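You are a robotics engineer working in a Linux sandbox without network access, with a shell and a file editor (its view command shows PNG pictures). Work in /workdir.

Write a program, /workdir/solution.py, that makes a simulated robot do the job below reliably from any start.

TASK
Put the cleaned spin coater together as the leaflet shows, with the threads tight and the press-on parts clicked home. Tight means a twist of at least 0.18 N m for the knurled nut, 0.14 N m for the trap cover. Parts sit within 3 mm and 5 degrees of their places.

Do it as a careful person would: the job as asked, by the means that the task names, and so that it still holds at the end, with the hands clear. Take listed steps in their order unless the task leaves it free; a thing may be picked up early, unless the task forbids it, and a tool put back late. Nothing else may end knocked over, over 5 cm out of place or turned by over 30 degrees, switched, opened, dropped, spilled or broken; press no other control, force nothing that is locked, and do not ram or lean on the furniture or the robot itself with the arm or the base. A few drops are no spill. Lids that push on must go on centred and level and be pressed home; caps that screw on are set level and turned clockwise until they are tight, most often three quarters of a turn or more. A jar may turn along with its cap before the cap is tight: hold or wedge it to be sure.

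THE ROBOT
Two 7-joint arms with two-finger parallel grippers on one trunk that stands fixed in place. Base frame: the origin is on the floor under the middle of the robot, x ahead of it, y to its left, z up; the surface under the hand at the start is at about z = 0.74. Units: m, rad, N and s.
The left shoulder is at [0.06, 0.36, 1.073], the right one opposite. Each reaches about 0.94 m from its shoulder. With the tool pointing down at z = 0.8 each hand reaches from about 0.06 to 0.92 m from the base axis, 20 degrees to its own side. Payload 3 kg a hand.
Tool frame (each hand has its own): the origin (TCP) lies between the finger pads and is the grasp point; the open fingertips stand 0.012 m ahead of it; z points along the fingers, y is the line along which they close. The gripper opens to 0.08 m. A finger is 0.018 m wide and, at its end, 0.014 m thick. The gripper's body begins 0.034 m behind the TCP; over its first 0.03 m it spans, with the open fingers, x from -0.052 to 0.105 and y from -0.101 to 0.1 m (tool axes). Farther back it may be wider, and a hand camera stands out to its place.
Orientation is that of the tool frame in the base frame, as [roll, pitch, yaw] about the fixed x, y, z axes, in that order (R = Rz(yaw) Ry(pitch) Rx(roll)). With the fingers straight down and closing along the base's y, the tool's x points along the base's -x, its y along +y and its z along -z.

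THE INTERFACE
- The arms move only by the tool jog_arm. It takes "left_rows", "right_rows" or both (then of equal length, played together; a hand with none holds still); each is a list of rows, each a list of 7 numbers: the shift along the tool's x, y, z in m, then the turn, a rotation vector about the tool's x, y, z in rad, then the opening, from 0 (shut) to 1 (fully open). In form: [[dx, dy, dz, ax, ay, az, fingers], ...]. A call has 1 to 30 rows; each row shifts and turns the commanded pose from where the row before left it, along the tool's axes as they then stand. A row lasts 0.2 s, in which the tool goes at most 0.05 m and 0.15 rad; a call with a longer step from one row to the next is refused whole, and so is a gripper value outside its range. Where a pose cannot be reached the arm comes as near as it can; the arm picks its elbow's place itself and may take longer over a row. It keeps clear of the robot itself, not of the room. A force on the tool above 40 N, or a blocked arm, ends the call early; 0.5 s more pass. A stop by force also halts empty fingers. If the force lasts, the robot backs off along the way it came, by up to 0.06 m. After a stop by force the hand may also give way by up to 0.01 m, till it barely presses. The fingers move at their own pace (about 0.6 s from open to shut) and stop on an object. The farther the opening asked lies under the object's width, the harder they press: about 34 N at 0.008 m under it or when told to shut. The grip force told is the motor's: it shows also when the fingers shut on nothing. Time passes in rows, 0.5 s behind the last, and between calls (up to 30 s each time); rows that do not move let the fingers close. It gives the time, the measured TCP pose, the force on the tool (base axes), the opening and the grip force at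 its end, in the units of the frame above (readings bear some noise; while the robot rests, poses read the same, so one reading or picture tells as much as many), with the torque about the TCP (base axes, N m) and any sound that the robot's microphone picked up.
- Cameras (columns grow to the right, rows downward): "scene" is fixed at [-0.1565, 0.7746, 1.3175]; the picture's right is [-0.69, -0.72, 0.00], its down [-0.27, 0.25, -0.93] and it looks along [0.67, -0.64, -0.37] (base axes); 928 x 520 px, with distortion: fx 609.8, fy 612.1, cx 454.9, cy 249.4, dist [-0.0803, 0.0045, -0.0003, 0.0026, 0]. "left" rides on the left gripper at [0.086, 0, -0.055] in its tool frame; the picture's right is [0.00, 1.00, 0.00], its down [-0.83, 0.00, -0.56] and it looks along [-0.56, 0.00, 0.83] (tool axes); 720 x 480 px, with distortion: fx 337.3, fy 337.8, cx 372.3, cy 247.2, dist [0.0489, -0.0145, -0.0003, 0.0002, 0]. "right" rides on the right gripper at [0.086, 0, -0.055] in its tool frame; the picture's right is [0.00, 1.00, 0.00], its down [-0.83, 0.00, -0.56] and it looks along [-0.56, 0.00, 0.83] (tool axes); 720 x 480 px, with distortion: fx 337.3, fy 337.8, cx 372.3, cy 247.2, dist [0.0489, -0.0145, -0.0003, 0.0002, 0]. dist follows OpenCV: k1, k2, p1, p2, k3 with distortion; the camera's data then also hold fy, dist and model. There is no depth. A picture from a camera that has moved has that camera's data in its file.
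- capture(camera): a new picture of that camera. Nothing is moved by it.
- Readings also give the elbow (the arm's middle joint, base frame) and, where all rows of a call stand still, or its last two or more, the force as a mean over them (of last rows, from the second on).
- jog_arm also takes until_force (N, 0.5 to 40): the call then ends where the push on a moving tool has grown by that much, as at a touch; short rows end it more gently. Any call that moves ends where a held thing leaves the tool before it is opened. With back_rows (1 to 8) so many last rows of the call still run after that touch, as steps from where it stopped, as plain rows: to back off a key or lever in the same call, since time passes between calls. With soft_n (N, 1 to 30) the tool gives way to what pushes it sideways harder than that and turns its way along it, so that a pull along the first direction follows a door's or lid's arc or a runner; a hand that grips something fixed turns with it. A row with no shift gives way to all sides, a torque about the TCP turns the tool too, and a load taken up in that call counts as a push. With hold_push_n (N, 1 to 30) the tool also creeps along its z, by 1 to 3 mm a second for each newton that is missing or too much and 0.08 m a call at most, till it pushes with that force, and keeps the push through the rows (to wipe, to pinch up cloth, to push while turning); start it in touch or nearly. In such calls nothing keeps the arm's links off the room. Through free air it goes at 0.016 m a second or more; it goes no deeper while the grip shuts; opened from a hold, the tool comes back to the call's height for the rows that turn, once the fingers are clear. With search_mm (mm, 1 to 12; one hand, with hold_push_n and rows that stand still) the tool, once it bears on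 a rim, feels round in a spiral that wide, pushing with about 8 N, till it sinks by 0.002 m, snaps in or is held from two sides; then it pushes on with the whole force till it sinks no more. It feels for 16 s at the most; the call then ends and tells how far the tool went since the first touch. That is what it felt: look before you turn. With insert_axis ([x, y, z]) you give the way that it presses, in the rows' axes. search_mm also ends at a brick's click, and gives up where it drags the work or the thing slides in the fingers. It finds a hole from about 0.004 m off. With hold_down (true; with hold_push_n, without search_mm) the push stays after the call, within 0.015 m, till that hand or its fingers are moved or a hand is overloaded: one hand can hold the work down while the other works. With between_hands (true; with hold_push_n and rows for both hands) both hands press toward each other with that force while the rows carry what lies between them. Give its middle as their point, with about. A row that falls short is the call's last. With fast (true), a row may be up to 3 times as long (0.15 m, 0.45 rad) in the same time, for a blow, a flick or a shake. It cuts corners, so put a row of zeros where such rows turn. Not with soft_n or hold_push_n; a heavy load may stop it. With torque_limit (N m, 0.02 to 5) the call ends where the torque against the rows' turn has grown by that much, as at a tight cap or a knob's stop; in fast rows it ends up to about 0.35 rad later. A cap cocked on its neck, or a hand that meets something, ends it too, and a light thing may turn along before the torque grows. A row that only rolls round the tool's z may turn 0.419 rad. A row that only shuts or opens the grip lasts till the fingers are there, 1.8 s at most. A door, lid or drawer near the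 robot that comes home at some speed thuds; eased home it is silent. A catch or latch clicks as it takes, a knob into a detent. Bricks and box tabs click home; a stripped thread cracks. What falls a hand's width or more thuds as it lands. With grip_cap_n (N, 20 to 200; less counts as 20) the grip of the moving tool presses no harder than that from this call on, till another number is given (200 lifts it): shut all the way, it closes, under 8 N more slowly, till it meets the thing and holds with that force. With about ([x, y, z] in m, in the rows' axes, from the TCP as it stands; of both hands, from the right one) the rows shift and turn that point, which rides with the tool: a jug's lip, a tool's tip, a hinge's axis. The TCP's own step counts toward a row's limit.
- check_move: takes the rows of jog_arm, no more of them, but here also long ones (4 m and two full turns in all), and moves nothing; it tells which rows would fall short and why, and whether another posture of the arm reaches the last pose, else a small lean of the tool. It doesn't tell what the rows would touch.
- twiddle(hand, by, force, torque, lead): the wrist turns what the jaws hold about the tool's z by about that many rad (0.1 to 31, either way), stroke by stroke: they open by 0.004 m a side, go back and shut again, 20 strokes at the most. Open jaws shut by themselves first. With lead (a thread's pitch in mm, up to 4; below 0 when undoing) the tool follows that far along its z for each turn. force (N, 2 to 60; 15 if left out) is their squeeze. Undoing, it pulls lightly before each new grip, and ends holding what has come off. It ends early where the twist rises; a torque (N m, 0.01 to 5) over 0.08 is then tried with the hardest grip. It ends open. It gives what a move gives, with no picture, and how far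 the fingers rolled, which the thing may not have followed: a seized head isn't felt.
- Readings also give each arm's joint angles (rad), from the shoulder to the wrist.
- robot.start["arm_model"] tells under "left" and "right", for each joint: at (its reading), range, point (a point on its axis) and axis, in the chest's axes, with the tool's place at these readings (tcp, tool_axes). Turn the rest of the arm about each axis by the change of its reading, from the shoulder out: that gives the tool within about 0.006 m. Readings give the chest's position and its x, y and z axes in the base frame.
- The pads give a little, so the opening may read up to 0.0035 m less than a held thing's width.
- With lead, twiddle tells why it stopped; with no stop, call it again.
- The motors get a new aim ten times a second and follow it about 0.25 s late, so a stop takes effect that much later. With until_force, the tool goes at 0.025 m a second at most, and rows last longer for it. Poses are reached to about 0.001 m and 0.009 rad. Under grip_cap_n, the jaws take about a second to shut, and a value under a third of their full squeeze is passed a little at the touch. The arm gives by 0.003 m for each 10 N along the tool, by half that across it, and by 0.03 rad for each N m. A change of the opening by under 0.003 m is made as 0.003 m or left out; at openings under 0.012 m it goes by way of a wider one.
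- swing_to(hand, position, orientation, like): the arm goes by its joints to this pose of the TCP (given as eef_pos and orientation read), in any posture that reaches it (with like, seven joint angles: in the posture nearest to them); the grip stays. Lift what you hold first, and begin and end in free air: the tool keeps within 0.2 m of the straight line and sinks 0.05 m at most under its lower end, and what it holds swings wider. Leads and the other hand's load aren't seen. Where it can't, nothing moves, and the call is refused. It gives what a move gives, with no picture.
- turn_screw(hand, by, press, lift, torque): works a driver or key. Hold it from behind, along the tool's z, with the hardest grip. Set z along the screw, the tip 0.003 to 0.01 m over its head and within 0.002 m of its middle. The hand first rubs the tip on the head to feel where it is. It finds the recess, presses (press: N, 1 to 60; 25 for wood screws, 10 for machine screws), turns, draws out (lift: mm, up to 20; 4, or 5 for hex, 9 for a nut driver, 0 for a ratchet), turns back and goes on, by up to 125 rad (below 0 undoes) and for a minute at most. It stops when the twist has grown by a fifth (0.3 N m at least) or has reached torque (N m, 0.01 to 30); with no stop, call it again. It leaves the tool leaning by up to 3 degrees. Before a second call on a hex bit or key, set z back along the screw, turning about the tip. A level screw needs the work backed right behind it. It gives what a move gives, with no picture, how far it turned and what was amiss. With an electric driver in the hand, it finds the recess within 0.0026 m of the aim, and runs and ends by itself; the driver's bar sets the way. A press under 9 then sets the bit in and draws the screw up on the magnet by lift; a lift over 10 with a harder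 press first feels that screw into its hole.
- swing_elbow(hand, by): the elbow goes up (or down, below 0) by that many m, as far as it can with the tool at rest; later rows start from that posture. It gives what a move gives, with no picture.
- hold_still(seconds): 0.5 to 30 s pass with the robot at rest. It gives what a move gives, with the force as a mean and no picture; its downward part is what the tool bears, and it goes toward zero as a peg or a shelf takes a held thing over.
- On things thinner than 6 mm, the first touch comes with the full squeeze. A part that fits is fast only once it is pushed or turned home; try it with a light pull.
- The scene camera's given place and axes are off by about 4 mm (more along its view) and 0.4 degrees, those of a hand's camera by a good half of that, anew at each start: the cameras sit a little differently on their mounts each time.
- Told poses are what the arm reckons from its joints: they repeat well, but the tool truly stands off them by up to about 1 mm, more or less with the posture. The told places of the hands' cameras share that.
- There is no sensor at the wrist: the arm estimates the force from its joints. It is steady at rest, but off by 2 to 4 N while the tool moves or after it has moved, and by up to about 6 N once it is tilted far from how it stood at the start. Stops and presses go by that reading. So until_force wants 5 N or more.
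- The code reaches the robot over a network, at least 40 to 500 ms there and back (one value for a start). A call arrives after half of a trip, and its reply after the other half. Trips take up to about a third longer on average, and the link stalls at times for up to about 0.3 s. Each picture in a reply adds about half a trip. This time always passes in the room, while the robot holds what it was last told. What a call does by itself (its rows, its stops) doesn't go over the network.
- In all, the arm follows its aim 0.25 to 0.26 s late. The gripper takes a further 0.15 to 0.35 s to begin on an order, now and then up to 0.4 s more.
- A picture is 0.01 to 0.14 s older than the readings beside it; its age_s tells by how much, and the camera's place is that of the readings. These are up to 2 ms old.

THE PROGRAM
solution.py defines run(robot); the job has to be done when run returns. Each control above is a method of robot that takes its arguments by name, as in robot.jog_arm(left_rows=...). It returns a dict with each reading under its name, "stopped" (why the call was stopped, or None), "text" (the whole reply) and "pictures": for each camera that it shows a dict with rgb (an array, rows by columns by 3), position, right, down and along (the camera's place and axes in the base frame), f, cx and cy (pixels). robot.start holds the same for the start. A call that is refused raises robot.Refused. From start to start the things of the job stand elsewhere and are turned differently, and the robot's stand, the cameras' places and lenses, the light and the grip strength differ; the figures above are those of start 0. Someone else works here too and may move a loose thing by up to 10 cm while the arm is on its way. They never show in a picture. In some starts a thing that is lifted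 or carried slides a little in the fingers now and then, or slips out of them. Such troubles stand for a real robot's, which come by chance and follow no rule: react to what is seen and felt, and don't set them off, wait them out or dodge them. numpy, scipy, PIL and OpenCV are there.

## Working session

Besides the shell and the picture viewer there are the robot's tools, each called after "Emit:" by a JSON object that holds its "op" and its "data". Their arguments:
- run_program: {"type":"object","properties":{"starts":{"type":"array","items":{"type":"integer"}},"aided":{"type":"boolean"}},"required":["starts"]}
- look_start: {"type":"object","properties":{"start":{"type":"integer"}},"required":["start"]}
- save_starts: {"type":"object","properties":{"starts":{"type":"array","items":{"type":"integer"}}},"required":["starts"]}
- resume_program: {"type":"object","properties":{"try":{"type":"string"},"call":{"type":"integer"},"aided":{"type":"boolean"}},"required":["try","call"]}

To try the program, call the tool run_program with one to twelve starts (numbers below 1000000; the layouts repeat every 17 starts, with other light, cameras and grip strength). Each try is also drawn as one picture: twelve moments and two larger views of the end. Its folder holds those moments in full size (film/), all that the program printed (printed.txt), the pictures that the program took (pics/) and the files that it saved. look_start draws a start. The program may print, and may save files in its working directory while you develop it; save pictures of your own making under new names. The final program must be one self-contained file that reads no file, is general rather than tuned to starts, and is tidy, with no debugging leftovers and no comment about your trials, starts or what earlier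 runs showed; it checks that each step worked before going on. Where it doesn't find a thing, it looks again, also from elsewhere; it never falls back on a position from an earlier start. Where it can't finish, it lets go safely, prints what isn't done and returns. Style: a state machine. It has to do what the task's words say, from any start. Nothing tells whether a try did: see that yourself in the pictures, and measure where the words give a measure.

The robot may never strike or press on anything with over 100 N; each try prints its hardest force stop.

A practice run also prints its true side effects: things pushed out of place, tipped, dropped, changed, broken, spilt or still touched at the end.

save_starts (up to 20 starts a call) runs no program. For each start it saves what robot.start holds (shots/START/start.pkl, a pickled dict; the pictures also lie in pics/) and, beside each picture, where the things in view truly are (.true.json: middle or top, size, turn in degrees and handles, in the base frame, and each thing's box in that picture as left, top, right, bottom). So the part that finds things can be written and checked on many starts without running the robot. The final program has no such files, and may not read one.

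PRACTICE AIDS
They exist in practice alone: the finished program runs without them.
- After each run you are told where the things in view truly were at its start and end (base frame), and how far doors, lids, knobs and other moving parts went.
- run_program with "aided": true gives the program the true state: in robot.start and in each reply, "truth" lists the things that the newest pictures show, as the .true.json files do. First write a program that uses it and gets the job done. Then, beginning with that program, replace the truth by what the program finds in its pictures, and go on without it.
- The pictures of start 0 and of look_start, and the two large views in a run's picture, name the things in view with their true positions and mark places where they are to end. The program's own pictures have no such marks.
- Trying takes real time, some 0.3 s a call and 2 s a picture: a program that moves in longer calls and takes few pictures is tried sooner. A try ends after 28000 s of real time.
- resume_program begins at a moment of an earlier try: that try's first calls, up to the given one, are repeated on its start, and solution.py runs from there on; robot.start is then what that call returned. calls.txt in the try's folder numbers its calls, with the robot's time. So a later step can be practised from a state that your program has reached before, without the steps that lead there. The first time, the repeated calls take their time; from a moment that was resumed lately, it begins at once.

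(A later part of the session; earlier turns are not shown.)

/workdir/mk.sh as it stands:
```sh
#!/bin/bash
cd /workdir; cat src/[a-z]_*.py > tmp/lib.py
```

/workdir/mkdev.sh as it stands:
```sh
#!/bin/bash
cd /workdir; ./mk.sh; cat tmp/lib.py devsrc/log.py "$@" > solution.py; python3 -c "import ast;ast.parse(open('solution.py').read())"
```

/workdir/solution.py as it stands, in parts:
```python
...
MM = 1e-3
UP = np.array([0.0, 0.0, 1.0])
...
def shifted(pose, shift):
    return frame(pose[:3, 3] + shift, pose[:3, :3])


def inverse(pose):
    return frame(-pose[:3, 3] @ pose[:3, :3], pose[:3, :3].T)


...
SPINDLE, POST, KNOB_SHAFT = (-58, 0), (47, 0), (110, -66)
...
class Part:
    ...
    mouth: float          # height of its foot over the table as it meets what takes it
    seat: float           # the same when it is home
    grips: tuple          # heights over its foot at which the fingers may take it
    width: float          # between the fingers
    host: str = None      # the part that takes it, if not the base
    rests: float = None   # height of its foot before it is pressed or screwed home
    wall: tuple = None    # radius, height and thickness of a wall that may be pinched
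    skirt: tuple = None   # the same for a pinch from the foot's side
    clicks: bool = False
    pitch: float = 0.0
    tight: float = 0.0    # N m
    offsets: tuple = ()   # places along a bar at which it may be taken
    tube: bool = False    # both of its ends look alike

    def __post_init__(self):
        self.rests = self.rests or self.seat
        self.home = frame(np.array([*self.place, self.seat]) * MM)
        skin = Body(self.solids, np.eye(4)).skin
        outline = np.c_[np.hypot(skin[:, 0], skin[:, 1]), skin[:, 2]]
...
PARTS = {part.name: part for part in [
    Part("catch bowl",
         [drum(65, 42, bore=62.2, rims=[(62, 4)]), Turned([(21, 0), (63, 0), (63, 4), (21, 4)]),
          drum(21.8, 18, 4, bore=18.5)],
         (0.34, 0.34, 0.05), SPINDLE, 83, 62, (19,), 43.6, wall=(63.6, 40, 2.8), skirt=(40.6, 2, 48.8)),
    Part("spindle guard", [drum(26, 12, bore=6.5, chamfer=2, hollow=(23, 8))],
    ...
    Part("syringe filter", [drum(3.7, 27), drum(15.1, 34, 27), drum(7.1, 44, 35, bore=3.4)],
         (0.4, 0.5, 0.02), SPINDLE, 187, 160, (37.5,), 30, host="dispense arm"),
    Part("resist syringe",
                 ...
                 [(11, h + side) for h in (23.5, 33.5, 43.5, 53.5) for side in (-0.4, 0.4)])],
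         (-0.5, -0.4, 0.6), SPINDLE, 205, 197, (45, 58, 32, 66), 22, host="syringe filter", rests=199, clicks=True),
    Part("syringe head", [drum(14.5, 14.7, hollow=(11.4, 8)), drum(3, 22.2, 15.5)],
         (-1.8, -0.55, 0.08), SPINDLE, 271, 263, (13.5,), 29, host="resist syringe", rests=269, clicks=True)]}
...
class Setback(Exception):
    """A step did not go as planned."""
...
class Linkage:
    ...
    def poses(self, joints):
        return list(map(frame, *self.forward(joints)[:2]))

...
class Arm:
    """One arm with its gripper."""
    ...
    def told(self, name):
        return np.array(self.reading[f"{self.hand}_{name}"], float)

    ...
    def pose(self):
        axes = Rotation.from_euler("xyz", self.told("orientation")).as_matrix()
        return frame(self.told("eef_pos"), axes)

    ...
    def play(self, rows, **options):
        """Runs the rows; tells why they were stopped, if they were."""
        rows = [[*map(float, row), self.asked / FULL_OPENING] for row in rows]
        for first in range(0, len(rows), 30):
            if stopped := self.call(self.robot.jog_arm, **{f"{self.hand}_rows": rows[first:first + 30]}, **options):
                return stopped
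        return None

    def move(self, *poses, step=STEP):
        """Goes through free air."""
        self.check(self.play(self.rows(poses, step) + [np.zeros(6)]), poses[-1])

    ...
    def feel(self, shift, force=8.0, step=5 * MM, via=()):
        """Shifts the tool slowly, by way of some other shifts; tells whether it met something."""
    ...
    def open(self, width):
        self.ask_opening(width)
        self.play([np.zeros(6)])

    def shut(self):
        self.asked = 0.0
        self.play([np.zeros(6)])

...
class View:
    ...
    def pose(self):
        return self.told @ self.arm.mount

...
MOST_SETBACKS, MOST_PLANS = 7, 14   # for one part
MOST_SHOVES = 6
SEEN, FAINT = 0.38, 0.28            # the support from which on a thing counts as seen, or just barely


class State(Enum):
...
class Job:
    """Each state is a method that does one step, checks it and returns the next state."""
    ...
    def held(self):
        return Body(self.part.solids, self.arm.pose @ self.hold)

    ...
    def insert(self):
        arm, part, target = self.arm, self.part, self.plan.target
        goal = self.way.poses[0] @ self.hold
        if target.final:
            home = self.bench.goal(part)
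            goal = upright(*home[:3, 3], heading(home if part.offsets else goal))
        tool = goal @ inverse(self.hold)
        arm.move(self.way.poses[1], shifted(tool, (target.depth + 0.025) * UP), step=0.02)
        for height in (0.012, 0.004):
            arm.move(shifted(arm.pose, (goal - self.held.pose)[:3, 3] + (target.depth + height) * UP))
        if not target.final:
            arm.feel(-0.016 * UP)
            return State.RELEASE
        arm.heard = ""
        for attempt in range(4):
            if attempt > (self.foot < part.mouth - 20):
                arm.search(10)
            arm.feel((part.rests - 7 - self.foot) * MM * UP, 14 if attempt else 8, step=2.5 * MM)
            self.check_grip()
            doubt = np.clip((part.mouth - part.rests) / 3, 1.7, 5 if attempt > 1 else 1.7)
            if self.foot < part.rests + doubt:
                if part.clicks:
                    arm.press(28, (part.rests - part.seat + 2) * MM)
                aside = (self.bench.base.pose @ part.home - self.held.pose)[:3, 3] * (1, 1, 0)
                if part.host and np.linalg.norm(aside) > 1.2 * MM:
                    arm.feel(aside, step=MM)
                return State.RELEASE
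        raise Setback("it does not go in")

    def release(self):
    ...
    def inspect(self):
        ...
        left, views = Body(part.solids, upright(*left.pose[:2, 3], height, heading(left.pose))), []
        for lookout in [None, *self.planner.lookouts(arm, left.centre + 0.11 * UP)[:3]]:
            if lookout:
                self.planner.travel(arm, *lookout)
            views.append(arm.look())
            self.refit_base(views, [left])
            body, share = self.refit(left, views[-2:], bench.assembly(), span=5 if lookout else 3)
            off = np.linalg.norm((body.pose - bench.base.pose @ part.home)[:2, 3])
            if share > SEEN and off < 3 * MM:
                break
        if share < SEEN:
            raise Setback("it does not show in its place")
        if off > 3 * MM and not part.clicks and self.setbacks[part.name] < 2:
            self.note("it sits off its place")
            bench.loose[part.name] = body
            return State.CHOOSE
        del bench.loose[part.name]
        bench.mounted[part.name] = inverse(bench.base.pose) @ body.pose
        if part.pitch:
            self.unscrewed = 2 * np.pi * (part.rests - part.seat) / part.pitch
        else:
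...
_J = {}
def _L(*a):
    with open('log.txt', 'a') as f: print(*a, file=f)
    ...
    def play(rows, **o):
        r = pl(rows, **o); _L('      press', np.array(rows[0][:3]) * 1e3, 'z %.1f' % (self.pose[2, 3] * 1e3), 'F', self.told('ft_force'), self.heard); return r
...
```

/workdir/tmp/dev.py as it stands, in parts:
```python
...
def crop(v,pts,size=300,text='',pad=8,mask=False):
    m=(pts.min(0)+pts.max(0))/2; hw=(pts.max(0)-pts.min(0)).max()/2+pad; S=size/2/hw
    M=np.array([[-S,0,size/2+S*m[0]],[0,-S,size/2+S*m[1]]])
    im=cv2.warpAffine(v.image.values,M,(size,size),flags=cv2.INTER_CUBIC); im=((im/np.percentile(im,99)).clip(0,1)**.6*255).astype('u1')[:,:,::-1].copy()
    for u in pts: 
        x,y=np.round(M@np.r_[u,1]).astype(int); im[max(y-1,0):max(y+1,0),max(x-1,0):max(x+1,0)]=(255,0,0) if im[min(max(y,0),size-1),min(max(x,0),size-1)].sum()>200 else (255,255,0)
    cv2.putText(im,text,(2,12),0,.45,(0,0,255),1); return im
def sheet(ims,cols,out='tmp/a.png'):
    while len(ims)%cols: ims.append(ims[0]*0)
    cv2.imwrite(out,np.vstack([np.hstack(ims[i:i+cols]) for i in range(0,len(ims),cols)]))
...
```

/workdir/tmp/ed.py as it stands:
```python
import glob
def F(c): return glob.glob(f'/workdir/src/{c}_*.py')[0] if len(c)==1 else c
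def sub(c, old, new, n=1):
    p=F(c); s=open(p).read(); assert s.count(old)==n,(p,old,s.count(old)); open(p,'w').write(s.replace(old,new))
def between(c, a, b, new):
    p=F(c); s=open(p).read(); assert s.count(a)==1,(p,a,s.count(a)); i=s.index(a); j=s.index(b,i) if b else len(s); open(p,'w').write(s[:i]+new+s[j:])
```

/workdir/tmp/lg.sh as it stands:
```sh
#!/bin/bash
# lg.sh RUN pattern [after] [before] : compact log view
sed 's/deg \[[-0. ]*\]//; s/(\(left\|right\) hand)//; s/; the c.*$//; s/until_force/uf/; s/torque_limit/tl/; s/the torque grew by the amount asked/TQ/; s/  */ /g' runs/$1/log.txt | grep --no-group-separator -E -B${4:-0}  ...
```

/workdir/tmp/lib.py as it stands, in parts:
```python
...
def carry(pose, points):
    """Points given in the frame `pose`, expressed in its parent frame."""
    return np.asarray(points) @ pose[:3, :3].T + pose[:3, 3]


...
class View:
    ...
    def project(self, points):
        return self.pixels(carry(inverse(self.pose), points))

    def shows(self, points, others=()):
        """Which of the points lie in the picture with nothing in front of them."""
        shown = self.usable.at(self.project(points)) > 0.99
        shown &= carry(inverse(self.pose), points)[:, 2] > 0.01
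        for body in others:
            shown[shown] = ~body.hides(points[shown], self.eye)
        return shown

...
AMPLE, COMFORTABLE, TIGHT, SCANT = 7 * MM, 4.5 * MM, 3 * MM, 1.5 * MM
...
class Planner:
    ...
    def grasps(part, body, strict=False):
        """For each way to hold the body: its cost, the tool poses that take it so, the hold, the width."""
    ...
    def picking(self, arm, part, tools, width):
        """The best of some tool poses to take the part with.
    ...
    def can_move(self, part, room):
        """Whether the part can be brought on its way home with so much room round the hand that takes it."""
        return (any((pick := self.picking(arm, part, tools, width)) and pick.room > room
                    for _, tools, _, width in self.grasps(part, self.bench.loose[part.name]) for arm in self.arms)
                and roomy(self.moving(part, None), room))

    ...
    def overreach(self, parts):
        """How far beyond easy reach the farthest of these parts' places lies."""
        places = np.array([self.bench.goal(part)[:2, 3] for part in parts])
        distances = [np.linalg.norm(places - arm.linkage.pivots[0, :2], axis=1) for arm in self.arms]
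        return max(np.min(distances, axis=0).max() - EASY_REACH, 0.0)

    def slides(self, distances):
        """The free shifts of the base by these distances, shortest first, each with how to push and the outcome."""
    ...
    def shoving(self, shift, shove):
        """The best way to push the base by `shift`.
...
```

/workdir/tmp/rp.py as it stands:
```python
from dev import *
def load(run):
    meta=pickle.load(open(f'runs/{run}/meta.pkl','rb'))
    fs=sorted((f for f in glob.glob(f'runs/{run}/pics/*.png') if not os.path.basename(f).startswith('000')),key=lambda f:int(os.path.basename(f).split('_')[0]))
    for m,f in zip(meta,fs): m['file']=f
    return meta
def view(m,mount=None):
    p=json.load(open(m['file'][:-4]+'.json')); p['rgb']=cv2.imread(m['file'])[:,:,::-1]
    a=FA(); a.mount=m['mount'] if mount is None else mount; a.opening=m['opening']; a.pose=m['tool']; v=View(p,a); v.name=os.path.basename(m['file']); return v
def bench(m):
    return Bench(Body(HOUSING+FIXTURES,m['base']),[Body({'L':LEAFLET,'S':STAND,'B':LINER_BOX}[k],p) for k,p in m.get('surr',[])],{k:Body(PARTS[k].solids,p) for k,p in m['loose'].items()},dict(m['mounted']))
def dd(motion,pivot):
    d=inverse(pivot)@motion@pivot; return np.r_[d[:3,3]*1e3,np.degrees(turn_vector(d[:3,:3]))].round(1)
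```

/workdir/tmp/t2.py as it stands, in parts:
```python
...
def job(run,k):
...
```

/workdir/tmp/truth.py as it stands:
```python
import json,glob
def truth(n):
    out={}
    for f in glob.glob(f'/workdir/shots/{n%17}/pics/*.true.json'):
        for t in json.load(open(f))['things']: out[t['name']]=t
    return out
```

```bash
cd /workdir/tmp && python - <<'E'
from ed import *
sub('c', '''SPINDLE, 187, 160, (37.5,), 30, host="dispense arm"),''', '''SPINDLE, 187, 161.2, (37.5,), 30, host="dispense arm", swings=True),''')
sub('c', '''         (-0.5, -0.4, 0.6), SPINDLE, 205, 197, (45, 58, 32, 66), 22, host="syringe filter", rests=199, clicks=True),''',
 '''         (-0.5, -0.4, 0.6), SPINDLE, 205, 197, (45, 58, 32, 66), 22, host="syringe filter", rests=199,
         clicks=True, swings=True),''')
sub('c', '''    clicks: bool = False
''', '''    clicks: bool = False
    swings: bool = False  # it goes along with the dispense arm, which has play on its post
''')
sub('h', '''                aside = (self.bench.base.pose @ part.home - self.held.pose)[:3, 3] * (1, 1, 0)
                if part.host and np.linalg.norm(aside) > 1.2 * MM:
                    arm.feel(aside, step=MM)
                return State.RELEASE
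        raise Setback("it does not go in")
''', '''                if part.swings:
                    self.straighten()
                return State.RELEASE
        raise Setback("it does not go in")

    def straighten(self):
        """Draws the dispense arm over the spindle by the part in hand, allowing for the hand's give."""
        base = self.bench.base.pose
        aside = (inverse(base) @ self.held.pose)[1, 3]
        if abs(aside) > 0.8 * MM:
            self.arm.feel(-(aside + np.sign(aside) * 1.3 * MM) * base[:3, 1], 15, step=MM)
''')
sub('h', "for attempt in range(4):", "for attempt in range(5):")
sub('h', "if share > SEEN and off < 3 * MM:", "if share > SEEN and off < IN_PLACE:")
sub('h', "if off > 3 * MM and not part.clicks", "if off > IN_PLACE and not part.clicks")
sub('h', '''MOST_SHOVES = 6
''', '''MOST_SHOVES = 6
IN_PLACE = 2.5 * MM
''')
E
cd .. && cat > devsrc/x4.py <<'E'

# practice harness: lets go of some parts on the way (to rehearse the recovery)
MOST_SETBACKS = 5
_swx = Arm.swing
def _sx(self, goal, posture):
    j = _J['j']
    if _J['state'] == 'bring' and j.hold is not None and j.part.name in _J['drop']:
        _J['drop'].remove(j.part.name); rng = _J['rng']
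        q = self.told('joint angles'); f = rng.uniform(.15, .97)
        rows = self.rows(self.linkage.poses(np.linspace(q, q + f * (posture - q), 6)[1:]), .035)
        if len(rows) > 4: self.play(rows[:-4])
        self.asked = min(self.opening + .02, .08); self.play(rows[-4:]); self.play([np.zeros(6)])
        _L('    DROP', j.part.name, self.pose[:3, 3] * 1e3, 'foot %.0f f %.2f' % (j.foot, f))
        self.move(shifted(self.pose, .03 * UP)); self.shut(); raise Setback('practice drop')
    _swx(self, goal, posture)
Arm.swing = _sx
_prx = Arm.press
Arm.press = lambda self, force, depth: _prx(self, force, depth) if _J['state'] == 'press' or not _J['thumb'] else None
_scx = Job.screw
def _scr(self):
    if self.part.name == 'knurled nut': return _scx(self)
    self.steps.pop(0); return State.CHOOSE
Job.screw = _scr
_fin = Job.finish
def _fi(self):
    _fin(self)
    if not self.steps: return State.DONE
    self.hold = None; gone = {self.steps[0].name}
    if gone & {'post sleeve', 'dispense arm'}: gone |= {'dispense arm', 'knurled nut'}
    for p in self.steps:
        if p.host in gone: gone.add(p.name)
    print('SKIPPED', self.steps[0].name); _L('  !!SKIP', gone); self.steps = [p for p in self.steps if p.name not in gone]
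    if self.steps: self.part = self.steps[0]
    return State.CHOOSE if self.steps else State.DONE
Job.finish = _fi
def run(robot):
    rng = _J['rng'] = np.random.default_rng(int(np.asarray(robot.start['pictures']['left']['rgb']).sum()))
    big = ['catch bowl', 'splash ring', 'lid', 'dispense arm']
    _J['drop'] = set(rng.choice(big, 3, replace=False)) | set(rng.choice([n for n in PARTS if n not in big], 4, replace=False))
    _J['thumb'] = rng.random() < .35; _L('harness', _J['drop'], _J['thumb'])
    Job(robot).run()
E
./mkdev.sh devsrc/x4.py && python -c "import ast;ast.parse(open('solution.py').read())"
```

```text
(no output)
```

Emit:
{"op": "run_program", "data": {"starts": [120,121,124,126,128,130,131,133], "aided": true}}

```text
start 120: the program ran to its end; ended at 3395 s after 2235 calls; force stops 0; side effects: none; picture: runs/031_start120/film.png
truly, at the start (base frame, m): coater base middle [0.486, 0.2, 0.842], turned -14.0 degrees; catch bowl middle [0.571, 0.494, 0.761], turned -78.0 degrees; spindle guard middle [0.749, 0.115, 0.746], turned 136.0 degrees; fragment adapter middle [0.366, 0.028, 0.745], turned -94.0 degrees; splash ring middle [0.831, 0.368, 0.759], turned -157.0 degrees; coater lid middle [0.409, 0.714, 0.753], turned -105.0 degrees; post sleeve middle [0.671, -0.288, 0.769], turned -37.0 degrees; dispense arm middle [0.661, 0.673, 0.748], turned -22.0 degrees; syringe filter middle [0.626, -0.149, 0.762], turned -150.0 degrees; bronze element middle [0.559, -0.097, 0.752], turned 106.0 degrees; waste jar middle [0.518, -0.025, 0.765], turned -60.0 degrees; medium chuck middle [0.672, -0.211, 0.751], turned -42.0 degrees; small chuck middle [0.441, -0.14, 0.751], turned -46.0 degrees; large chuck middle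 [0.599, -0.027, 0.751], turned -85.0 degrees; knurled nut middle [0.729, 0.046, 0.748], turned -106.0 degrees; resist syringe middle [0.335, -0.171, 0.751], turned 81.0 degrees
truly, at the end (base frame, m): coater base middle [0.486, 0.2, 0.842], turned -14.0 degrees; catch bowl middle [0.43, 0.214, 0.824], turned 158.0 degrees; splash ring middle [0.43, 0.213, 0.857], turned 66.0 degrees; coater lid middle [0.431, 0.213, 0.884], turned -164.0 degrees; dispense arm middle [0.481, 0.202, 0.919], turned -14.0 degrees; syringe filter middle [0.429, 0.214, 0.923], turned -105.0 degrees; waste jar middle [0.589, 0.162, 0.828], turned -75.0 degrees; medium chuck middle [0.546, 0.249, 0.814], turned -143.0 degrees; small chuck middle [0.517, 0.13, 0.814], turned 25.0 degrees; knurled nut middle [0.531, 0.189, 0.935], turned -91.0 degrees; resist syringe middle [0.429, 0.214, 0.974], turned -64.0 degrees; syringe head middle [0.429, 0.214, 1.014], turned 23.0 degrees; trap cover middle [0.606, 0.23, 0.829], turned -9.0 degrees; vent cap middle [0.589, 0.162, 0.853], turned -30.0 degrees; speed knob middle [0.577, 0.11, 0.814], turned -173.0 degrees; lamp bezel middle [0.56, -0.655, 0.748], turned -90.0 degrees
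catch bowl: stopped in row 5 (left hand): the held thing left the tool; the commanded pose is now the measured one
spindle guard: it does not lie between the fingers
spindle guard: practice drop
spindle guard: there is no way to take it
splash ring: practice drop
splash ring: stopped in row 4 (left hand): the held thing left the tool; the commanded pose is now the measured one
lid: practice drop
bronze element: practice drop
trap cover: practice drop
small chuck: practice drop
dispense arm: practice drop
dispense arm: stopped (left hand): the held thing left the tool; the commanded pose is now the measured one
The spin coater is put together.

start 121: the simulator could not run this start; take another

start 124: the simulator could not run this start; take another

start 126: the program ran to its end; ended at 3852 s after 2623 calls; force stops 0; side effects: none; picture: runs/031_start126/film.png
truly, at the start (base frame, m): coater base middle [0.436, 0.096, 0.842], turned -174.0 degrees; catch bowl middle [0.518, 0.363, 0.761], turned 95.0 degrees; spindle guard middle [0.504, -0.283, 0.746], turned -87.0 degrees; fragment adapter middle [0.767, -0.141, 0.745], turned -9.0 degrees; splash ring middle [0.711, 0.196, 0.759], turned -158.0 degrees; coater lid middle [0.714, 0.423, 0.753], turned -15.0 degrees; post sleeve middle [0.434, -0.398, 0.769], turned 28.0 degrees; syringe filter middle [0.685, -0.429, 0.762], turned 100.0 degrees; bronze element middle [0.331, -0.111, 0.752], turned -19.0 degrees; waste jar middle [0.381, -0.3, 0.765], turned -88.0 degrees; medium chuck middle [0.47, -0.185, 0.751], turned 12.0 degrees; small chuck middle [0.821, -0.43, 0.751], turned 118.0 degrees; large chuck middle [0.615, -0.361, 0.751], turned -69.0 degrees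; knurled nut middle [0.684, -0.364, 0.748], turned 114.0 degrees; resist syringe middle [0.557, -0.065, 0.751], turned -25.0 degrees; syringe head middle [0.617, -0.131, 0.751], turned 29.0 degrees
truly, at the end (base frame, m): coater base middle [0.436, 0.096, 0.842], turned -174.0 degrees; fragment adapter middle [0.689, -0.004, 0.768], turned 24.0 degrees; splash ring middle [0.492, 0.1, 0.857], turned -175.0 degrees; coater lid middle [0.492, 0.099, 0.884], turned -52.0 degrees; dispense arm middle [0.441, 0.095, 0.919], turned -175.0 degrees; syringe filter middle [0.493, 0.099, 0.923], turned 84.0 degrees; bronze element middle [0.331, 0.027, 0.824], turned -20.0 degrees; waste jar middle [0.325, 0.096, 0.828], turned -102.0 degrees; medium chuck middle [0.394, 0.03, 0.814], turned -104.0 degrees; knurled nut middle [0.389, 0.091, 0.935], turned -157.0 degrees; resist syringe middle [0.493, 0.099, 0.974], turned 7.0 degrees; trap cover middle [0.711, -0.01, 0.761], turned 105.0 degrees; vent cap middle [0.325, 0.096, 0.853], turned 26.0 degrees; speed knob middle [0.32, 0.151, 0.814], turned -52.0 degrees
catch bowl: practice drop
large chuck: practice drop
fragment adapter: practice drop
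fragment adapter: there is no way to take it
fragment adapter: there is no way to take it
fragment adapter: there is no way to take it
fragment adapter: there is no way to take it
SKIPPED fragment adapter
splash ring: practice drop
bronze element: practice drop
trap cover: it is not where it was seen
trap cover: it is not where it was seen
trap cover: it is not where it was seen
trap cover: it is not where it was seen
trap cover: it is not where it was seen
SKIPPED trap cover
dispense arm: practice drop
knurled nut: practice drop
The spin coater is put together.

start 128: the program ran to its end; ended at 3058 s after 1774 calls; force stops 1, the hardest at 40 N; side effects: none; picture: runs/031_start128/film.png
truly, at the start (base frame, m): coater base middle [0.578, 0.143, 0.842], turned -87.0 degrees; catch bowl middle [0.555, 0.381, 0.761], turned -90.0 degrees; spindle guard middle [0.377, 0.192, 0.746], turned -5.0 degrees; fragment adapter middle [0.688, -0.367, 0.745], turned -125.0 degrees; splash ring middle [0.781, 0.348, 0.759], turned -104.0 degrees; coater lid middle [0.594, 0.547, 0.753], turned -77.0 degrees; post sleeve middle [0.449, -0.076, 0.769], turned -3.0 degrees; dispense arm middle [0.422, 0.325, 0.748], turned 62.0 degrees; syringe filter middle [0.774, -0.287, 0.762], turned -78.0 degrees; waste jar middle [0.531, -0.07, 0.765], turned -52.0 degrees; medium chuck middle [0.425, 0.022, 0.751], turned -135.0 degrees; large chuck middle [0.481, -0.173, 0.751], turned 30.0 degrees; knurled nut middle [0.626, -0.189, 0.748], turned -175.0 degrees; resist syringe middle [0.669, -0.209, 0.751], turned 87.0 degrees; syringe head middle [0.678, -0.047, 0.751], turned 13.0 degrees; trap cover middle [0.573, -0.323, 0.761], turned 52.0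 degrees
truly, at the end (base frame, m): coater base middle [0.578, 0.143, 0.842], turned -87.0 degrees; catch bowl middle [0.575, 0.2, 0.824], turned -28.0 degrees; splash ring middle [0.575, 0.199, 0.857], turned -101.0 degrees; coater lid middle [0.576, 0.199, 0.884], turned -113.0 degrees; post sleeve middle [0.58, 0.096, 0.882], turned 66.0 degrees; dispense arm middle [0.577, 0.148, 0.919], turned -87.0 degrees; syringe filter middle [0.574, 0.201, 0.923], turned -11.0 degrees; waste jar middle [0.571, 0.033, 0.828], turned -38.0 degrees; medium chuck middle [0.642, 0.099, 0.814], turned -43.0 degrees; small chuck middle [0.52, 0.094, 0.814], turned -116.0 degrees; knurled nut middle [0.58, 0.096, 0.935], turned 126.0 degrees; resist syringe middle [0.574, 0.201, 0.974], turned 163.0 degrees; syringe head middle [0.695, 0.083, 0.751], turned 44.0 degrees; trap cover middle [0.641, 0.036, 0.829], turned 105.0 degrees; vent cap middle [0.571, 0.033, 0.853], turned -173.0 degrees; speed knob middle [0.517, 0.03, 0.814], turned 12.0 degrees
splash ring: practice drop
lid: practice drop
lid: it was not found
waste jar: practice drop
small chuck: practice drop
dispense arm: practice drop
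syringe filter: practice drop
resist syringe: the arm fell short
syringe head: practice drop
syringe head: there is no way to take it
syringe head: there is no way to take it
syringe head: there is no way to take it
syringe head: there is no way to take it
SKIPPED syringe head
The spin coater is put together.

start 130: the simulator could not run this start; take another

start 131: the program ran to its end; ended at 3969 s after 2259 calls; force stops 0; side effects: none; picture: runs/031_start131/film.png
truly, at the start (base frame, m): coater base middle [0.459, 0.113, 0.842], turned -63.0 degrees; catch bowl middle [0.533, 0.417, 0.761], turned -94.0 degrees; spindle guard middle [0.523, -0.108, 0.746], turned 12.0 degrees; fragment adapter middle [0.622, -0.206, 0.745], turned 107.0 degrees; splash ring middle [0.725, 0.396, 0.759], turned 120.0 degrees; coater lid middle [0.461, 0.567, 0.753], turned 18.0 degrees; post sleeve middle [0.561, -0.345, 0.769], turned 171.0 degrees; dispense arm middle [0.626, 0.552, 0.748], turned -179.0 degrees; syringe filter middle [0.747, 0.123, 0.762], turned -93.0 degrees; bronze element middle [0.643, 0.163, 0.752], turned 138.0 degrees; waste jar middle [0.685, 0.043, 0.765], turned 41.0 degrees; medium chuck middle [0.674, 0.111, 0.751], turned -29.0 degrees; small chuck middle [0.686, -0.219, 0.751], turned 66.0 degrees; large chuck middle [0.381, -0.39, 0.751], turned -3.0 degrees; knurled nut middle [0.427, -0.163, 0.748], turned 172.0 degrees; resist syringe middle [0.758, -0.247, 0.751], turned 172.0 degrees
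truly, at the end (base frame, m): coater base middle [0.459, 0.113, 0.842], turned -63.0 degrees; catch bowl middle [0.432, 0.165, 0.824], turned -1.0 degrees; fragment adapter middle [0.503, 0.105, 0.808], turned 130.0 degrees; splash ring middle [0.432, 0.165, 0.857], turned 168.0 degrees; coater lid middle [0.432, 0.165, 0.884], turned -34.0 degrees; post sleeve middle [0.48, 0.071, 0.882], turned -136.0 degrees; dispense arm middle [0.455, 0.117, 0.919], turned -62.0 degrees; syringe filter middle [0.431, 0.163, 0.923], turned -121.0 degrees; waste jar middle [0.497, 0.009, 0.828], turned 15.0 degrees; medium chuck middle [0.396, -0.321, 0.751], turned -19.0 degrees; small chuck middle [0.426, 0.044, 0.814], turned 37.0 degrees; knurled nut middle [0.48, 0.071, 0.935], turned 168.0 degrees; resist syringe middle [0.431, 0.163, 0.974], turned 133.0 degrees; syringe head middle [0.431, 0.163, 1.014], turned -101.0 degrees; trap cover middle [0.56, 0.04, 0.829], turned -5.0 degrees; vent cap middle [0.497, 0.009, 0.853], turned 93.0 degrees
catch bowl: practice drop
spindle guard: practice drop
fragment adapter: practice drop
fragment adapter: there is no way to take it
fragment adapter: there is no way to take it
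fragment adapter: there is no way to take it
fragment adapter: there is no way to take it
SKIPPED fragment adapter
splash ring: practice drop
lid: practice drop
waste jar: practice drop
small chuck: practice drop
medium chuck: it does not show in its place
medium chuck: it does not go in
medium chuck: there is no way to put it in as it is held
medium chuck: it does not go in
medium chuck: there is no way to put it in as it is held
SKIPPED medium chuck
syringe head: it does not lie between the fingers
The spin coater is put together.

start 133: the program ran to its end; ended at 4586 s after 3019 calls; force stops 0; side effects: sc syringe on the floor; picture: runs/031_start133/film.png
truly, at the start (base frame, m): coater base middle [0.597, 0.141, 0.842], turned -89.0 degrees; catch bowl middle [0.361, 0.459, 0.761], turned -132.0 degrees; spindle guard middle [0.492, -0.348, 0.746], turned -30.0 degrees; fragment adapter middle [0.786, 0.173, 0.745], turned -177.0 degrees; splash ring middle [0.665, 0.385, 0.759], turned -75.0 degrees; coater lid middle [0.346, 0.238, 0.753], turned -72.0 degrees; post sleeve middle [0.488, -0.198, 0.769], turned 42.0 degrees; dispense arm middle [0.731, 0.573, 0.748], turned -74.0 degrees; syringe filter middle [0.787, 0.094, 0.762], turned 111.0 degrees; bronze element middle [0.538, -0.137, 0.752], turned -6.0 degrees; waste jar middle [0.594, -0.164, 0.765], turned 36.0 degrees; medium chuck middle [0.594, -0.088, 0.751], turned 126.0 degrees; small chuck middle [0.683, -0.216, 0.751], turned 19.0 degrees; large chuck middle [0.451, 0.04, 0.751], turned 86.0 degrees; knurled nut middle [0.471, -0.045, 0.748], turned -87.0 degrees; resist syringe middle [0.732, -0.28, 0.751], turned 153.0 degrees
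truly, at the end (base frame, m): coater base middle [0.596, 0.17, 0.842], turned -88.0 degrees; catch bowl middle [0.594, 0.227, 0.824], turned -112.0 degrees; fragment adapter middle [0.786, 0.173, 0.745], turned -177.0 degrees; splash ring middle [0.594, 0.226, 0.857], turned 105.0 degrees; coater lid middle [0.594, 0.226, 0.884], turned -29.0 degrees; post sleeve middle [0.597, 0.122, 0.882], turned 150.0 degrees; dispense arm middle [0.596, 0.175, 0.919], turned -88.0 degrees; syringe filter middle [0.594, 0.227, 0.923], turned 108.0 degrees; waste jar middle [0.586, 0.059, 0.828], turned -22.0 degrees; small chuck middle [0.538, 0.12, 0.814], turned 49.0 degrees; knurled nut middle [0.597, 0.123, 0.935], turned -128.0 degrees; syringe head middle [0.634, -0.345, 0.751], turned -133.0 degrees; trap cover middle [0.657, 0.061, 0.829], turned 76.0 degrees; vent cap middle [0.586, 0.059, 0.853], turned 143.0 degrees; speed knob middle [0.533, 0.058, 0.814], turned -48.0 degrees; lamp bezel middle [0.56, -0.755, 0.748], turned -90.0 degrees
catch bowl: stopped in row 4 (left hand): the held thing left the tool; the commanded pose is now the measured one
catch bowl: practice drop
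large chuck: practice drop
large chuck: it was not found
large chuck: it is not where it was seen
large chuck: it was not found
large chuck: it was not found
SKIPPED large chuck
splash ring: practice drop
splash ring: it does not show in its place
bronze element: practice drop
bronze element: it does not lie between the fingers
small chuck: practice drop
post sleeve: stopped in row 4 (right hand): the held thing left the tool; the commanded pose is now the measured one
dispense arm: practice drop
resist syringe: practice drop
resist syringe: it was not found
resist syringe: it was not found
resist syringe: it was not found
resist syringe: it was not found
SKIPPED resist syringe
The spin coater is put together.
```

```bash
cd /workdir; cat tmp/t2.py | head -30; cat tmp/v.py; cat tmp/w.py; f() { echo "=== $1 $2"; W=120 tmp/lg.sh 031_start$1 '.' | awk -v n="$2" '$0 ~ "DROP "n{p=1} p' | grep -E 'DROP|rest|NOTE|^SEEK|^FIND|^APPR' | head -$3; }; f 126 "fragment adapter" 14; f 128 "syringe head" 14; f 131 "fragment adapter" 14; f 133 "large chuck" 40
```

```text
from rp import *
import p1,sys
def job(run,k):
    M=load(run); m=M[k-1]; b,arms,pl=p1.setup(3); j=p1.setup.job; nb=bench(m)
    b.base,b.surroundings,b.loose,b.mounted=nb.base,nb.surroundings,nb.loose,nb.mounted
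    j.steps=[p for p in j.steps if p.name not in b.mounted]
    for a in arms:
        P=m['tool'] if a.hand==m['hand'] else park_pose(a.side); (q,),_=a.postures([P])
        a.reading.update({a.hand+'_eef_pos':P[:3,3],a.hand+'_orientation':roll_pitch_yaw(P),a.hand+'_joint angles':q,a.hand+'_opening':m['opening'] if a.hand==m['hand'] else .08})
        if a.hand==m['hand']: j.arm=a
    return j,M
if __name__=='__main__':
    j,M=job('022_start71',220); pl=j.planner; arm=j.arm; part=PARTS['speed knob']; hold=inverse(arm.pose)@j.bench.loose[part.name].pose
    w=pl.placing(arm,part,hold,part.width*MM,j.bench.target(part)); print(w.room,w.posture,w.poses[:,:3,3],pl.overreach(j.steps))
    for h in (0,.01,.03,.06,.09):
        print(h,arm.postures([shifted(w.poses[-1],h*UP)],[w.posture]))
    j,M=job('022_start36',243); pl=j.planner; part=PARTS['syringe head']; body=j.bench.loose.get(part.name)
    if body is None: j,M=job('022_start36',243); print('no body'); body=Body(part.solids,[m for m in M if m['n']>242 and part.name in m['loose']][0]['loose'][part.name]); j.bench.loose[part.name]=body
    print(body.centre,np.degrees(angle_between(body.pose[:3,2],UP)),[np.degrees(angle_between(s[:3,2],UP)) for s in part.stances])
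    print(len(toppled_holds(part,squared(body.pose),False)),len(list(pl.grasps(part,body))),pl.can_take(part,TIGHT),pl.can_take(part,SCANT))
    for shift,shove,after in pl.slides()[1::2]: print(shift,after.overreach(j.steps),after.can_take(part,COMFORTABLE),bool(pl.shoving(shift,shove)))
# v.py RUN n1,n2,.. cols width : contact sheet of raw pics by number
from rp import *
import sys
run=sys.argv[1]; meta=load(run); ims=[]
for n in sys.argv[2].split(','):
    im=cv2.imread(meta[int(n)-1]['file']); w=int(sys.argv[4]); im=cv2.resize(im,(w,w*2//3),interpolation=cv2.INTER_AREA); cv2.putText(im,n+' '+meta[int(n)-1]['state'],(5,15),0,.5,(0,255,255)); ims.append(im)
c=int(sys.argv[3]); ims+=[ims[0]*0]*(-len(ims)%c)
cv2.imwrite('tmp/a.png',np.vstack([np.hstack(ims[i:i+c]) for i in range(0,len(ims),c)]))
# w.py RUN a b x y z [k] : crops around a world point in the k nearest views
from rp import *
import sys
run=sys.argv[1]; meta=load(run); a,b=int(sys.argv[2]),int(sys.argv[3]); P=np.array(list(map(float,sys.argv[4:7]))); k=int(sys.argv[7]) if len(sys.argv)>7 else 4; R=float(sys.argv[8]) if len(sys.argv)>8 else .035
vs=[view(m) for m in meta[a-1:b]]; vs=sorted((v for v in vs if v.shows(P[None])[0]),key=lambda v:np.linalg.norm(v.eye-P))[:k]
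sheet([crop(v,v.project(P+R*np.array([[1,0,0],[-1,0,0],[0,1,0],[0,-1,0]])),220,v.name) for v in vs],k)
=== 126 fragment adapter
 DROP fragment adapter [624. 47.5 888.1] foot 134 f 0.62
 !!NOTE fragment adapter bring practice drop
FIND fragment adapter t=802 call=532 pic=131
 rest fragment adapter [688.1 -4.1 768.8] tilt 90 like 0.15
 rest fragment adapter [528.6 8.3 768.7] tilt 90 like 0.32
 rest fragment adapter [868.8 15.2 768.8] tilt 90 like 0.35
 rest fragment adapter [650.9 181.2 768.8] tilt 90 like 0.29
 rest fragment adapter [533.6 201. 768.8] tilt 90 like 0.19
 rest fragment adapter [819.1 -15.1 768.7] tilt 90 like 0.16
 rest fragment adapter [ 742.4 -205.6 768.8] tilt 90 like 0.18
 rest fragment adapter [513.3 26.8 831.8] tilt 90 like 0.24
 rest fragment adapter [552.6 41.4 807.9] tilt 180 like 0.22
SEEK fragment adapter t=802 call=532 pic=131
 rest fragment adapter [866.2 11.6 768.7] tilt 90 like 0.35
=== 128 syringe head
 DROP syringe head [659.4 81.8 993.4] foot 239 f 0.54
 !!NOTE syringe head bring practice drop
FIND syringe head t=2452 call=1492 pic=323
 rest syringe head [693.6 83.1 753.9] tilt 147 like 0.50
 rest syringe head [576.1 -5.5 754.5] tilt 90 like 0.19
 rest syringe head [646.8 -3.8 754.5] tilt 90 like 0.15
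 rest syringe head [481. 67.5 754.5] tilt 90 like 0.17
 rest syringe head [474.4 200.4 754.5] tilt 90 like 0.16
 rest syringe head [477.2 135.3 754.5] tilt 90 like 0.17
 rest syringe head [671. 142.4 817.6] tilt 90 like 0.20
SEEK syringe head t=2452 call=1492 pic=323
 rest syringe head [692.6 83.5 754. ] tilt 147 like 0.51
SEEK syringe head t=2506 call=1509 pic=328
 !!NOTE syringe head choose there is no way to take it
=== 131 fragment adapter
 DROP fragment adapter [465.4 164.9 994.6] foot 241 f 0.92
 !!NOTE fragment adapter bring practice drop
FIND fragment adapter t=840 call=515 pic=123
 rest fragment adapter [445.9 268.8 768.8] tilt 90 like 0.15
 rest fragment adapter [549.3 142.6 768.8] tilt 90 like 0.32
 rest fragment adapter [353.5 109.2 768.8] tilt 90 like 0.17
 rest fragment adapter [549.7 7.1 768.8] tilt 90 like 0.46
 rest fragment adapter [865.6 117.3 768.8] tilt 90 like 0.58
 rest fragment adapter [518.6 118.5 808. ] tilt 180 like 0.31
 rest fragment adapter [512.8 113.4 808. ] tilt 180 like 0.47
 rest fragment adapter [338.4 143.4 831.7] tilt 90 like 0.40
SEEK fragment adapter t=840 call=515 pic=123
 rest fragment adapter [865.8 117.1 768.9] tilt 90 like 0.46
SEEK fragment adapter t=898 call=535 pic=128
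=== 133 large chuck
 DROP large chuck [579.3 210.2 945.4] foot 184 f 0.89
 !!NOTE large chuck bring practice drop
FIND large chuck t=698 call=470 pic=116
 rest large chuck [505.3 179.8 764.9] tilt 90 like 0.30
 rest large chuck [497.3 239.5 759.9] tilt 44 like 0.26
 rest large chuck [535.2 298.4 759.8] tilt 44 like 0.19
 rest large chuck [507.6 74.2 764.9] tilt 90 like 0.32
 rest large chuck [652.1 300.5 759.7] tilt 44 like 0.25
 rest large chuck [688.1 203.8 765. ] tilt 90 like 0.18
 rest large chuck [867.7 90. 765. ] tilt 90 like 0.22
 rest large chuck [779. 91.8 759.7] tilt 44 like 0.16
 rest large chuck [573.7 -0.9 765. ] tilt 90 like 0.18
SEEK large chuck t=698 call=470 pic=116
 rest large chuck [510.4 74.4 764.9] tilt 90 like 0.18
SEEK large chuck t=751 call=486 pic=119
 rest large chuck [507.5 185.2 765.1] tilt 90 like 0.09
SEEK large chuck t=787 call=508 pic=124
 rest large chuck [503.1 245.5 743.5] tilt 180 like 0.07
SEEK large chuck t=828 call=531 pic=128
 rest large chuck [656.3 289.8 765. ] tilt 90 like 0.05
SEEK large chuck t=867 call=554 pic=132
 rest large chuck [865.5 92.3 764.9] tilt 90 like -0.08
SEEK large chuck t=902 call=572 pic=137
 !!NOTE large chuck choose it was not found
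FIND large chuck t=989 call=643 pic=155
 rest large chuck [487. 154.3 765. ] tilt 90 like 0.28
 rest large chuck [663. 466.4 764.9] tilt 90 like 0.24
 rest large chuck [601.2 455.9 759.8] tilt 44 like 0.20
 rest large chuck [627.8 301.6 759.9] tilt 44 like 0.18
 rest large chuck [507.7 92.1 765. ] tilt 90 like 0.29
 rest large chuck [620.8 0.5 765. ] tilt 90 like 0.28
 rest large chuck [692. 149.6 765. ] tilt 90 like 0.35
 rest large chuck [585.7 -82.7 759.8] tilt 44 like 0.32
 rest splash ring [625.1 467.9 760. ] tilt 0 like 0.84
 rest splash ring [ 908.3 -639.2 759.4] tilt 0 like 0.20
 rest splash ring [ 570.2 -870.6 759.5] tilt 0 like 0.20
 rest splash ring [ 786.6 -123. 813.7] tilt 111 like 0.16
 rest splash ring [ 770.8 -173.6 815.1] tilt 128 like 0.19
 rest splash ring [591.9 215. 841.5] tilt 20 like 0.31
 rest splash ring [625.1 467.9 760. ] tilt 0 like 0.84
```

```bash
cd /workdir && cat > tmp/w2.py <<'E'
# w2.py RUN:a:b:x:y:z:R ... : rows of crops
from rp import *
import sys
ims=[]
for spec in sys.argv[1:]:
    run,a,b,x,y,z,R=spec.split(':'); meta=load(run); P=np.array([x,y,z],float); R=float(R)
    vs=[view(m) for m in meta[int(a)-1:int(b)]]; vs=sorted((v for v in vs if v.shows(P[None])[0]),key=lambda v:np.linalg.norm(v.eye-P))[:4]
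    row=[crop(v,v.project(P+R*np.array([[1,0,0],[-1,0,0],[0,1,0],[0,-1,0]])),240,run[-3:]+' '+v.name) for v in vs]; ims+=row+[row[0]*0]*(4-len(row))
sheet(ims,4)
E
grep -n -A12 'def crop' tmp/dev.py | head -16; python tmp/w2.py 031_start126:114:131:.689:-.004:.768:.06 031_start128:306:328:.695:.083:.751:.06 031_start131:106:123:.503:.105:.808:.08 031_start133:99:116:.594:.227:.82:.1
```

```text
17:def crop(v,pts,size=300,text='',pad=8,mask=False):
18-    m=(pts.min(0)+pts.max(0))/2; hw=(pts.max(0)-pts.min(0)).max()/2+pad; S=size/2/hw
19-    M=np.array([[-S,0,size/2+S*m[0]],[0,-S,size/2+S*m[1]]])
20-    im=cv2.warpAffine(v.image.values,M,(size,size),flags=cv2.INTER_CUBIC); im=((im/np.percentile(im,99)).clip(0,1)**.6*255).astype('u1')[:,:,::-1].copy()
21-    for u in pts: 
22-        x,y=np.round(M@np.r_[u,1]).astype(int); im[max(y-1,0):max(y+1,0),max(x-1,0):max(x+1,0)]=(255,0,0) if im[min(max(y,0),size-1),min(max(x,0),size-1)].sum()>200 else (255,255,0)
23-    cv2.putText(im,text,(2,12),0,.45,(0,0,255),1); return im
24-def sheet(ims,cols,out='tmp/a.png'):
25-    while len(ims)%cols: ims.append(ims[0]*0)
26-    cv2.imwrite(out,np.vstack([np.hstack(ims[i:i+cols]) for i in range(0,len(ims),cols)]))
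27-def lying(x,y,yaw): return upright(x,y,T+.011,yaw)@frame(rotation=turn((0,-np.pi/2,0)))@frame((0,0,-.037))
28-def rimfit(vb,r,h,at=(0,0),reach=1.5,free='rh'):
29-    """vb: list of (view, body, others). refit one rim (mm)."""
```

View /workdir/tmp/a.png

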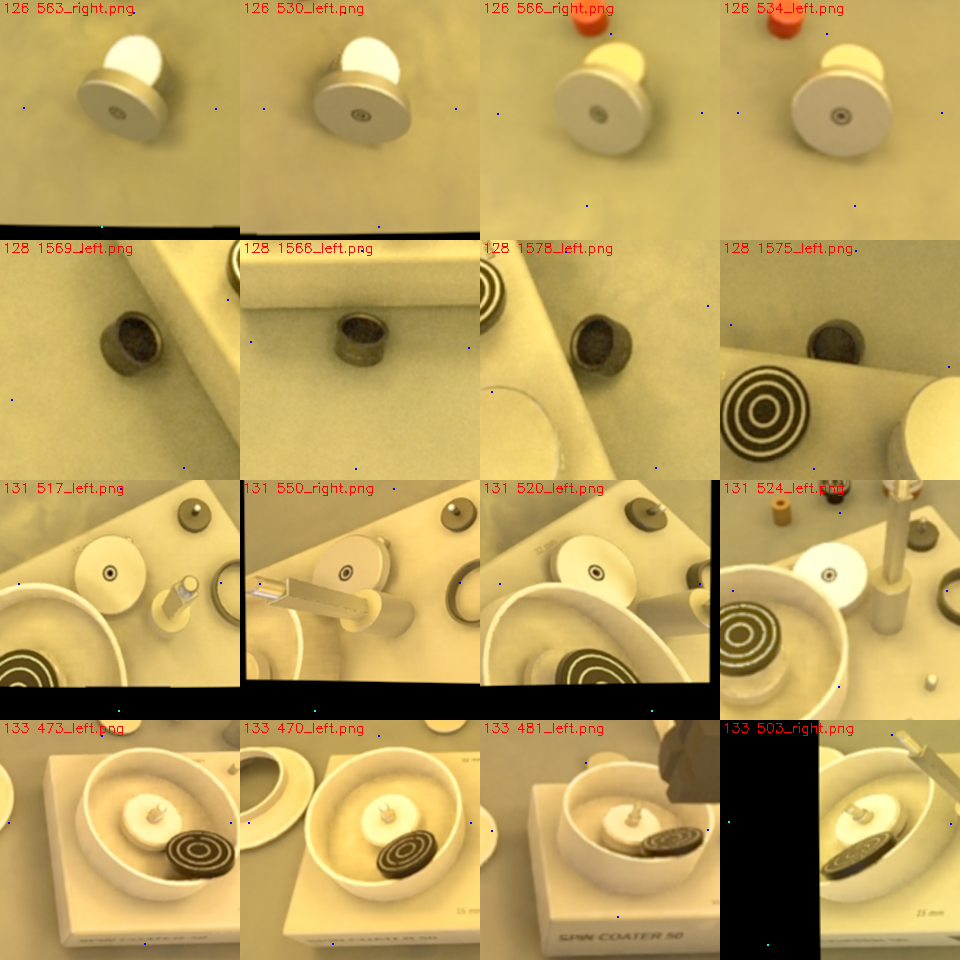

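```bash
cd /workdir && cat tmp/s1.py; python tmp/s1.py 2>&1 | cut -c1-170 | tail -50
```

```text
from rp import *
import re
for d in sorted(glob.glob('runs/0[12]*_start*')):
    run=os.path.basename(d)
    if int(run[:3]) not in (17,19,22,23,28) or not os.path.exists(d+'/log.txt'): continue
    L=open(d+'/log.txt').read().split('\n')
    for i,l in enumerate(L):
        if 'NOTE' in l and ('left the tool' in l or 'slipped' in l):
            name=[n for n in PARTS if n in l][0]
            st=l.split(name)[1].split()[0]
            after=[]
            for k,m in enumerate(L[i:i+200]):
                if m.startswith('SEEK'): after.append(k)
                if m.startswith('CHOOSE'): end=k; break
            else: end=0
            rest=[m for m in L[i+(after[0] if after else 0):i+end] if m.strip().startswith('rest '+name)]
            print(run,name,'|',st,'|',rest[-1].split(name)[1] if rest else '')
017_start36 medium chuck | grasp | 
017_start39 catch bowl | grasp | 
019_start62 medium chuck | grasp | 
022_start36 catch bowl | grasp |  [576.9 429.4 761.6] tilt 0 like 0.73
022_start36 large chuck | bring |  [ 475.7 -165.5  758.8] tilt 0 like 0.82
022_start36 syringe head | bring |  [476.9 123.6 753.7] tilt 147 like 0.48
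022_start39 resist syringe | bring |  [ 639.7 -267.7  751.1] tilt 90 like 0.58
022_start78 fragment adapter | grasp |  [737.3  46.9 744.4] tilt 0 like 0.73
022_start80 large chuck | bring |  [ 381.6 -390.7  758.6] tilt 0 like 0.84
022_start80 small chuck | bring |  [536.2 -24.5 747.3] tilt 90 like 0.53
022_start80 small chuck | bring | 
022_start83 large chuck | grasp |  [762.1 -18.5 758.5] tilt 0 like 0.83
022_start83 resist syringe | offer |  [ 402.1 -114.4  751. ] tilt 90 like 0.52
023_start85 catch bowl | bring |  [722.1 236.1 761.7] tilt 0 like 0.70
023_start85 trap cover | bring |  [ 706.1 -305.1  758.2] tilt 90 like 0.57
023_start87 catch bowl | grasp |  [575.7 426.8 761.4] tilt 0 like 0.76
023_start87 bronze element | grasp |  [723.3  -8.5 748.8] tilt 90 like 0.57
023_start87 knurled nut | bring |  [598.5  21.2 753.3] tilt 90 like 0.61
023_start88 lid | grasp |  [ 690.5 -415.7  747.1] tilt 0 like 0.52
023_start88 lid | grasp |  [ 676.3 -403.5  747.1] tilt 0 like 0.51
023_start88 medium chuck | grasp |  [ 418.4 -224.6  755.6] tilt 66 like 0.62
023_start88 knurled nut | grasp |  [632.8 217.6 744.5] tilt 180 like 0.44
023_start92 catch bowl | bring |  [517.9 350.1 761.2] tilt 0 like 0.73
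023_start92 speed knob | bring |  [729.6 212.1 751.4] tilt 90 like 0.50
028_start103 post sleeve | grasp |  [ 671.4 -286.3  769.3] tilt 0 like 0.72
028_start111 splash ring | bring |  [782.9 359.1 759.5] tilt 0 like 0.77
028_start111 lid | bring |  [588.3 549.5 747.5] tilt 0 like 0.59
028_start111 lid | bring |  [630.4 399.4 747.4] tilt 0 like 0.57
028_start111 small chuck | bring |  [514.3 -75.8 747.5] tilt 90 like 0.55
028_start111 small chuck | bring |  [ 492.9 -288.1  747.4] tilt 90 like 0.61
028_start111 resist syringe | bring |  [ 663.6 -152.6  751.2] tilt 90 like 0.52
028_start112 catch bowl | grasp |  [506.4 317.7 761.4] tilt 0 like 0.80
028_start112 catch bowl | bring |  [731.  173.3 760.9] tilt 180 like 0.32
```

```bash
cd /workdir && cat > tmp/u2.py <<'E'
from t2 import *
j,M=job('031_start128',329); pl=j.planner; part=PARTS['syringe head']; b=j.bench; body=b.loose[part.name]; j.steps=[part]
print(body.centre,carry(inverse(b.base.pose),body.centre)*1e3, (inverse(b.base.pose)@body.pose)[:3,2], pl.overreach(j.steps))
G=list(pl.grasps(part,body)); print(len(G),'picks',sum(bool(pl.picking(a,part,t,w)) for _,t,_,w in G for a in j.arms))
for shift,shove,after in pl.slides((0.04,0.07,0.1,0.14)):
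    t=time.time(); print(np.rint(shift*1e3),shove[1],'over %.0f'%(after.overreach(j.steps)*1e3),'picks',[round(p.room*1e3) for _,t_,_,w in G for a in j.arms if (p:=after.picking(a,part,t_,w))][:5],'can',after.can_move(part,COMFORTABLE),'shove',bool(pl.shoving(shift,shove)),'%.0fs'%(time.time()-t),flush=True)
E
python tmp/u2.py
```

```text
[0.69 0.08 0.75] [ 65.12 112.14  14.03] [ 0.16  0.52 -0.84] 0.0
511 picks 0
[-40.  -2.   0.] -90 over 0 picks [5, 5, 6, 7, 5] can True shove False 35s
[-70.  -3.   0.] -90 over 0 picks [2, 4, 6, 7, 7] can True shove False 34s
[-100.   -5.    0.] -90 over 0 picks [7, 7, 7, 7, 7] can True shove False 34s
[-140.   -7.    0.] -90 over 0 picks [7, 7, 7, 7, 7] can True shove False 33s
```

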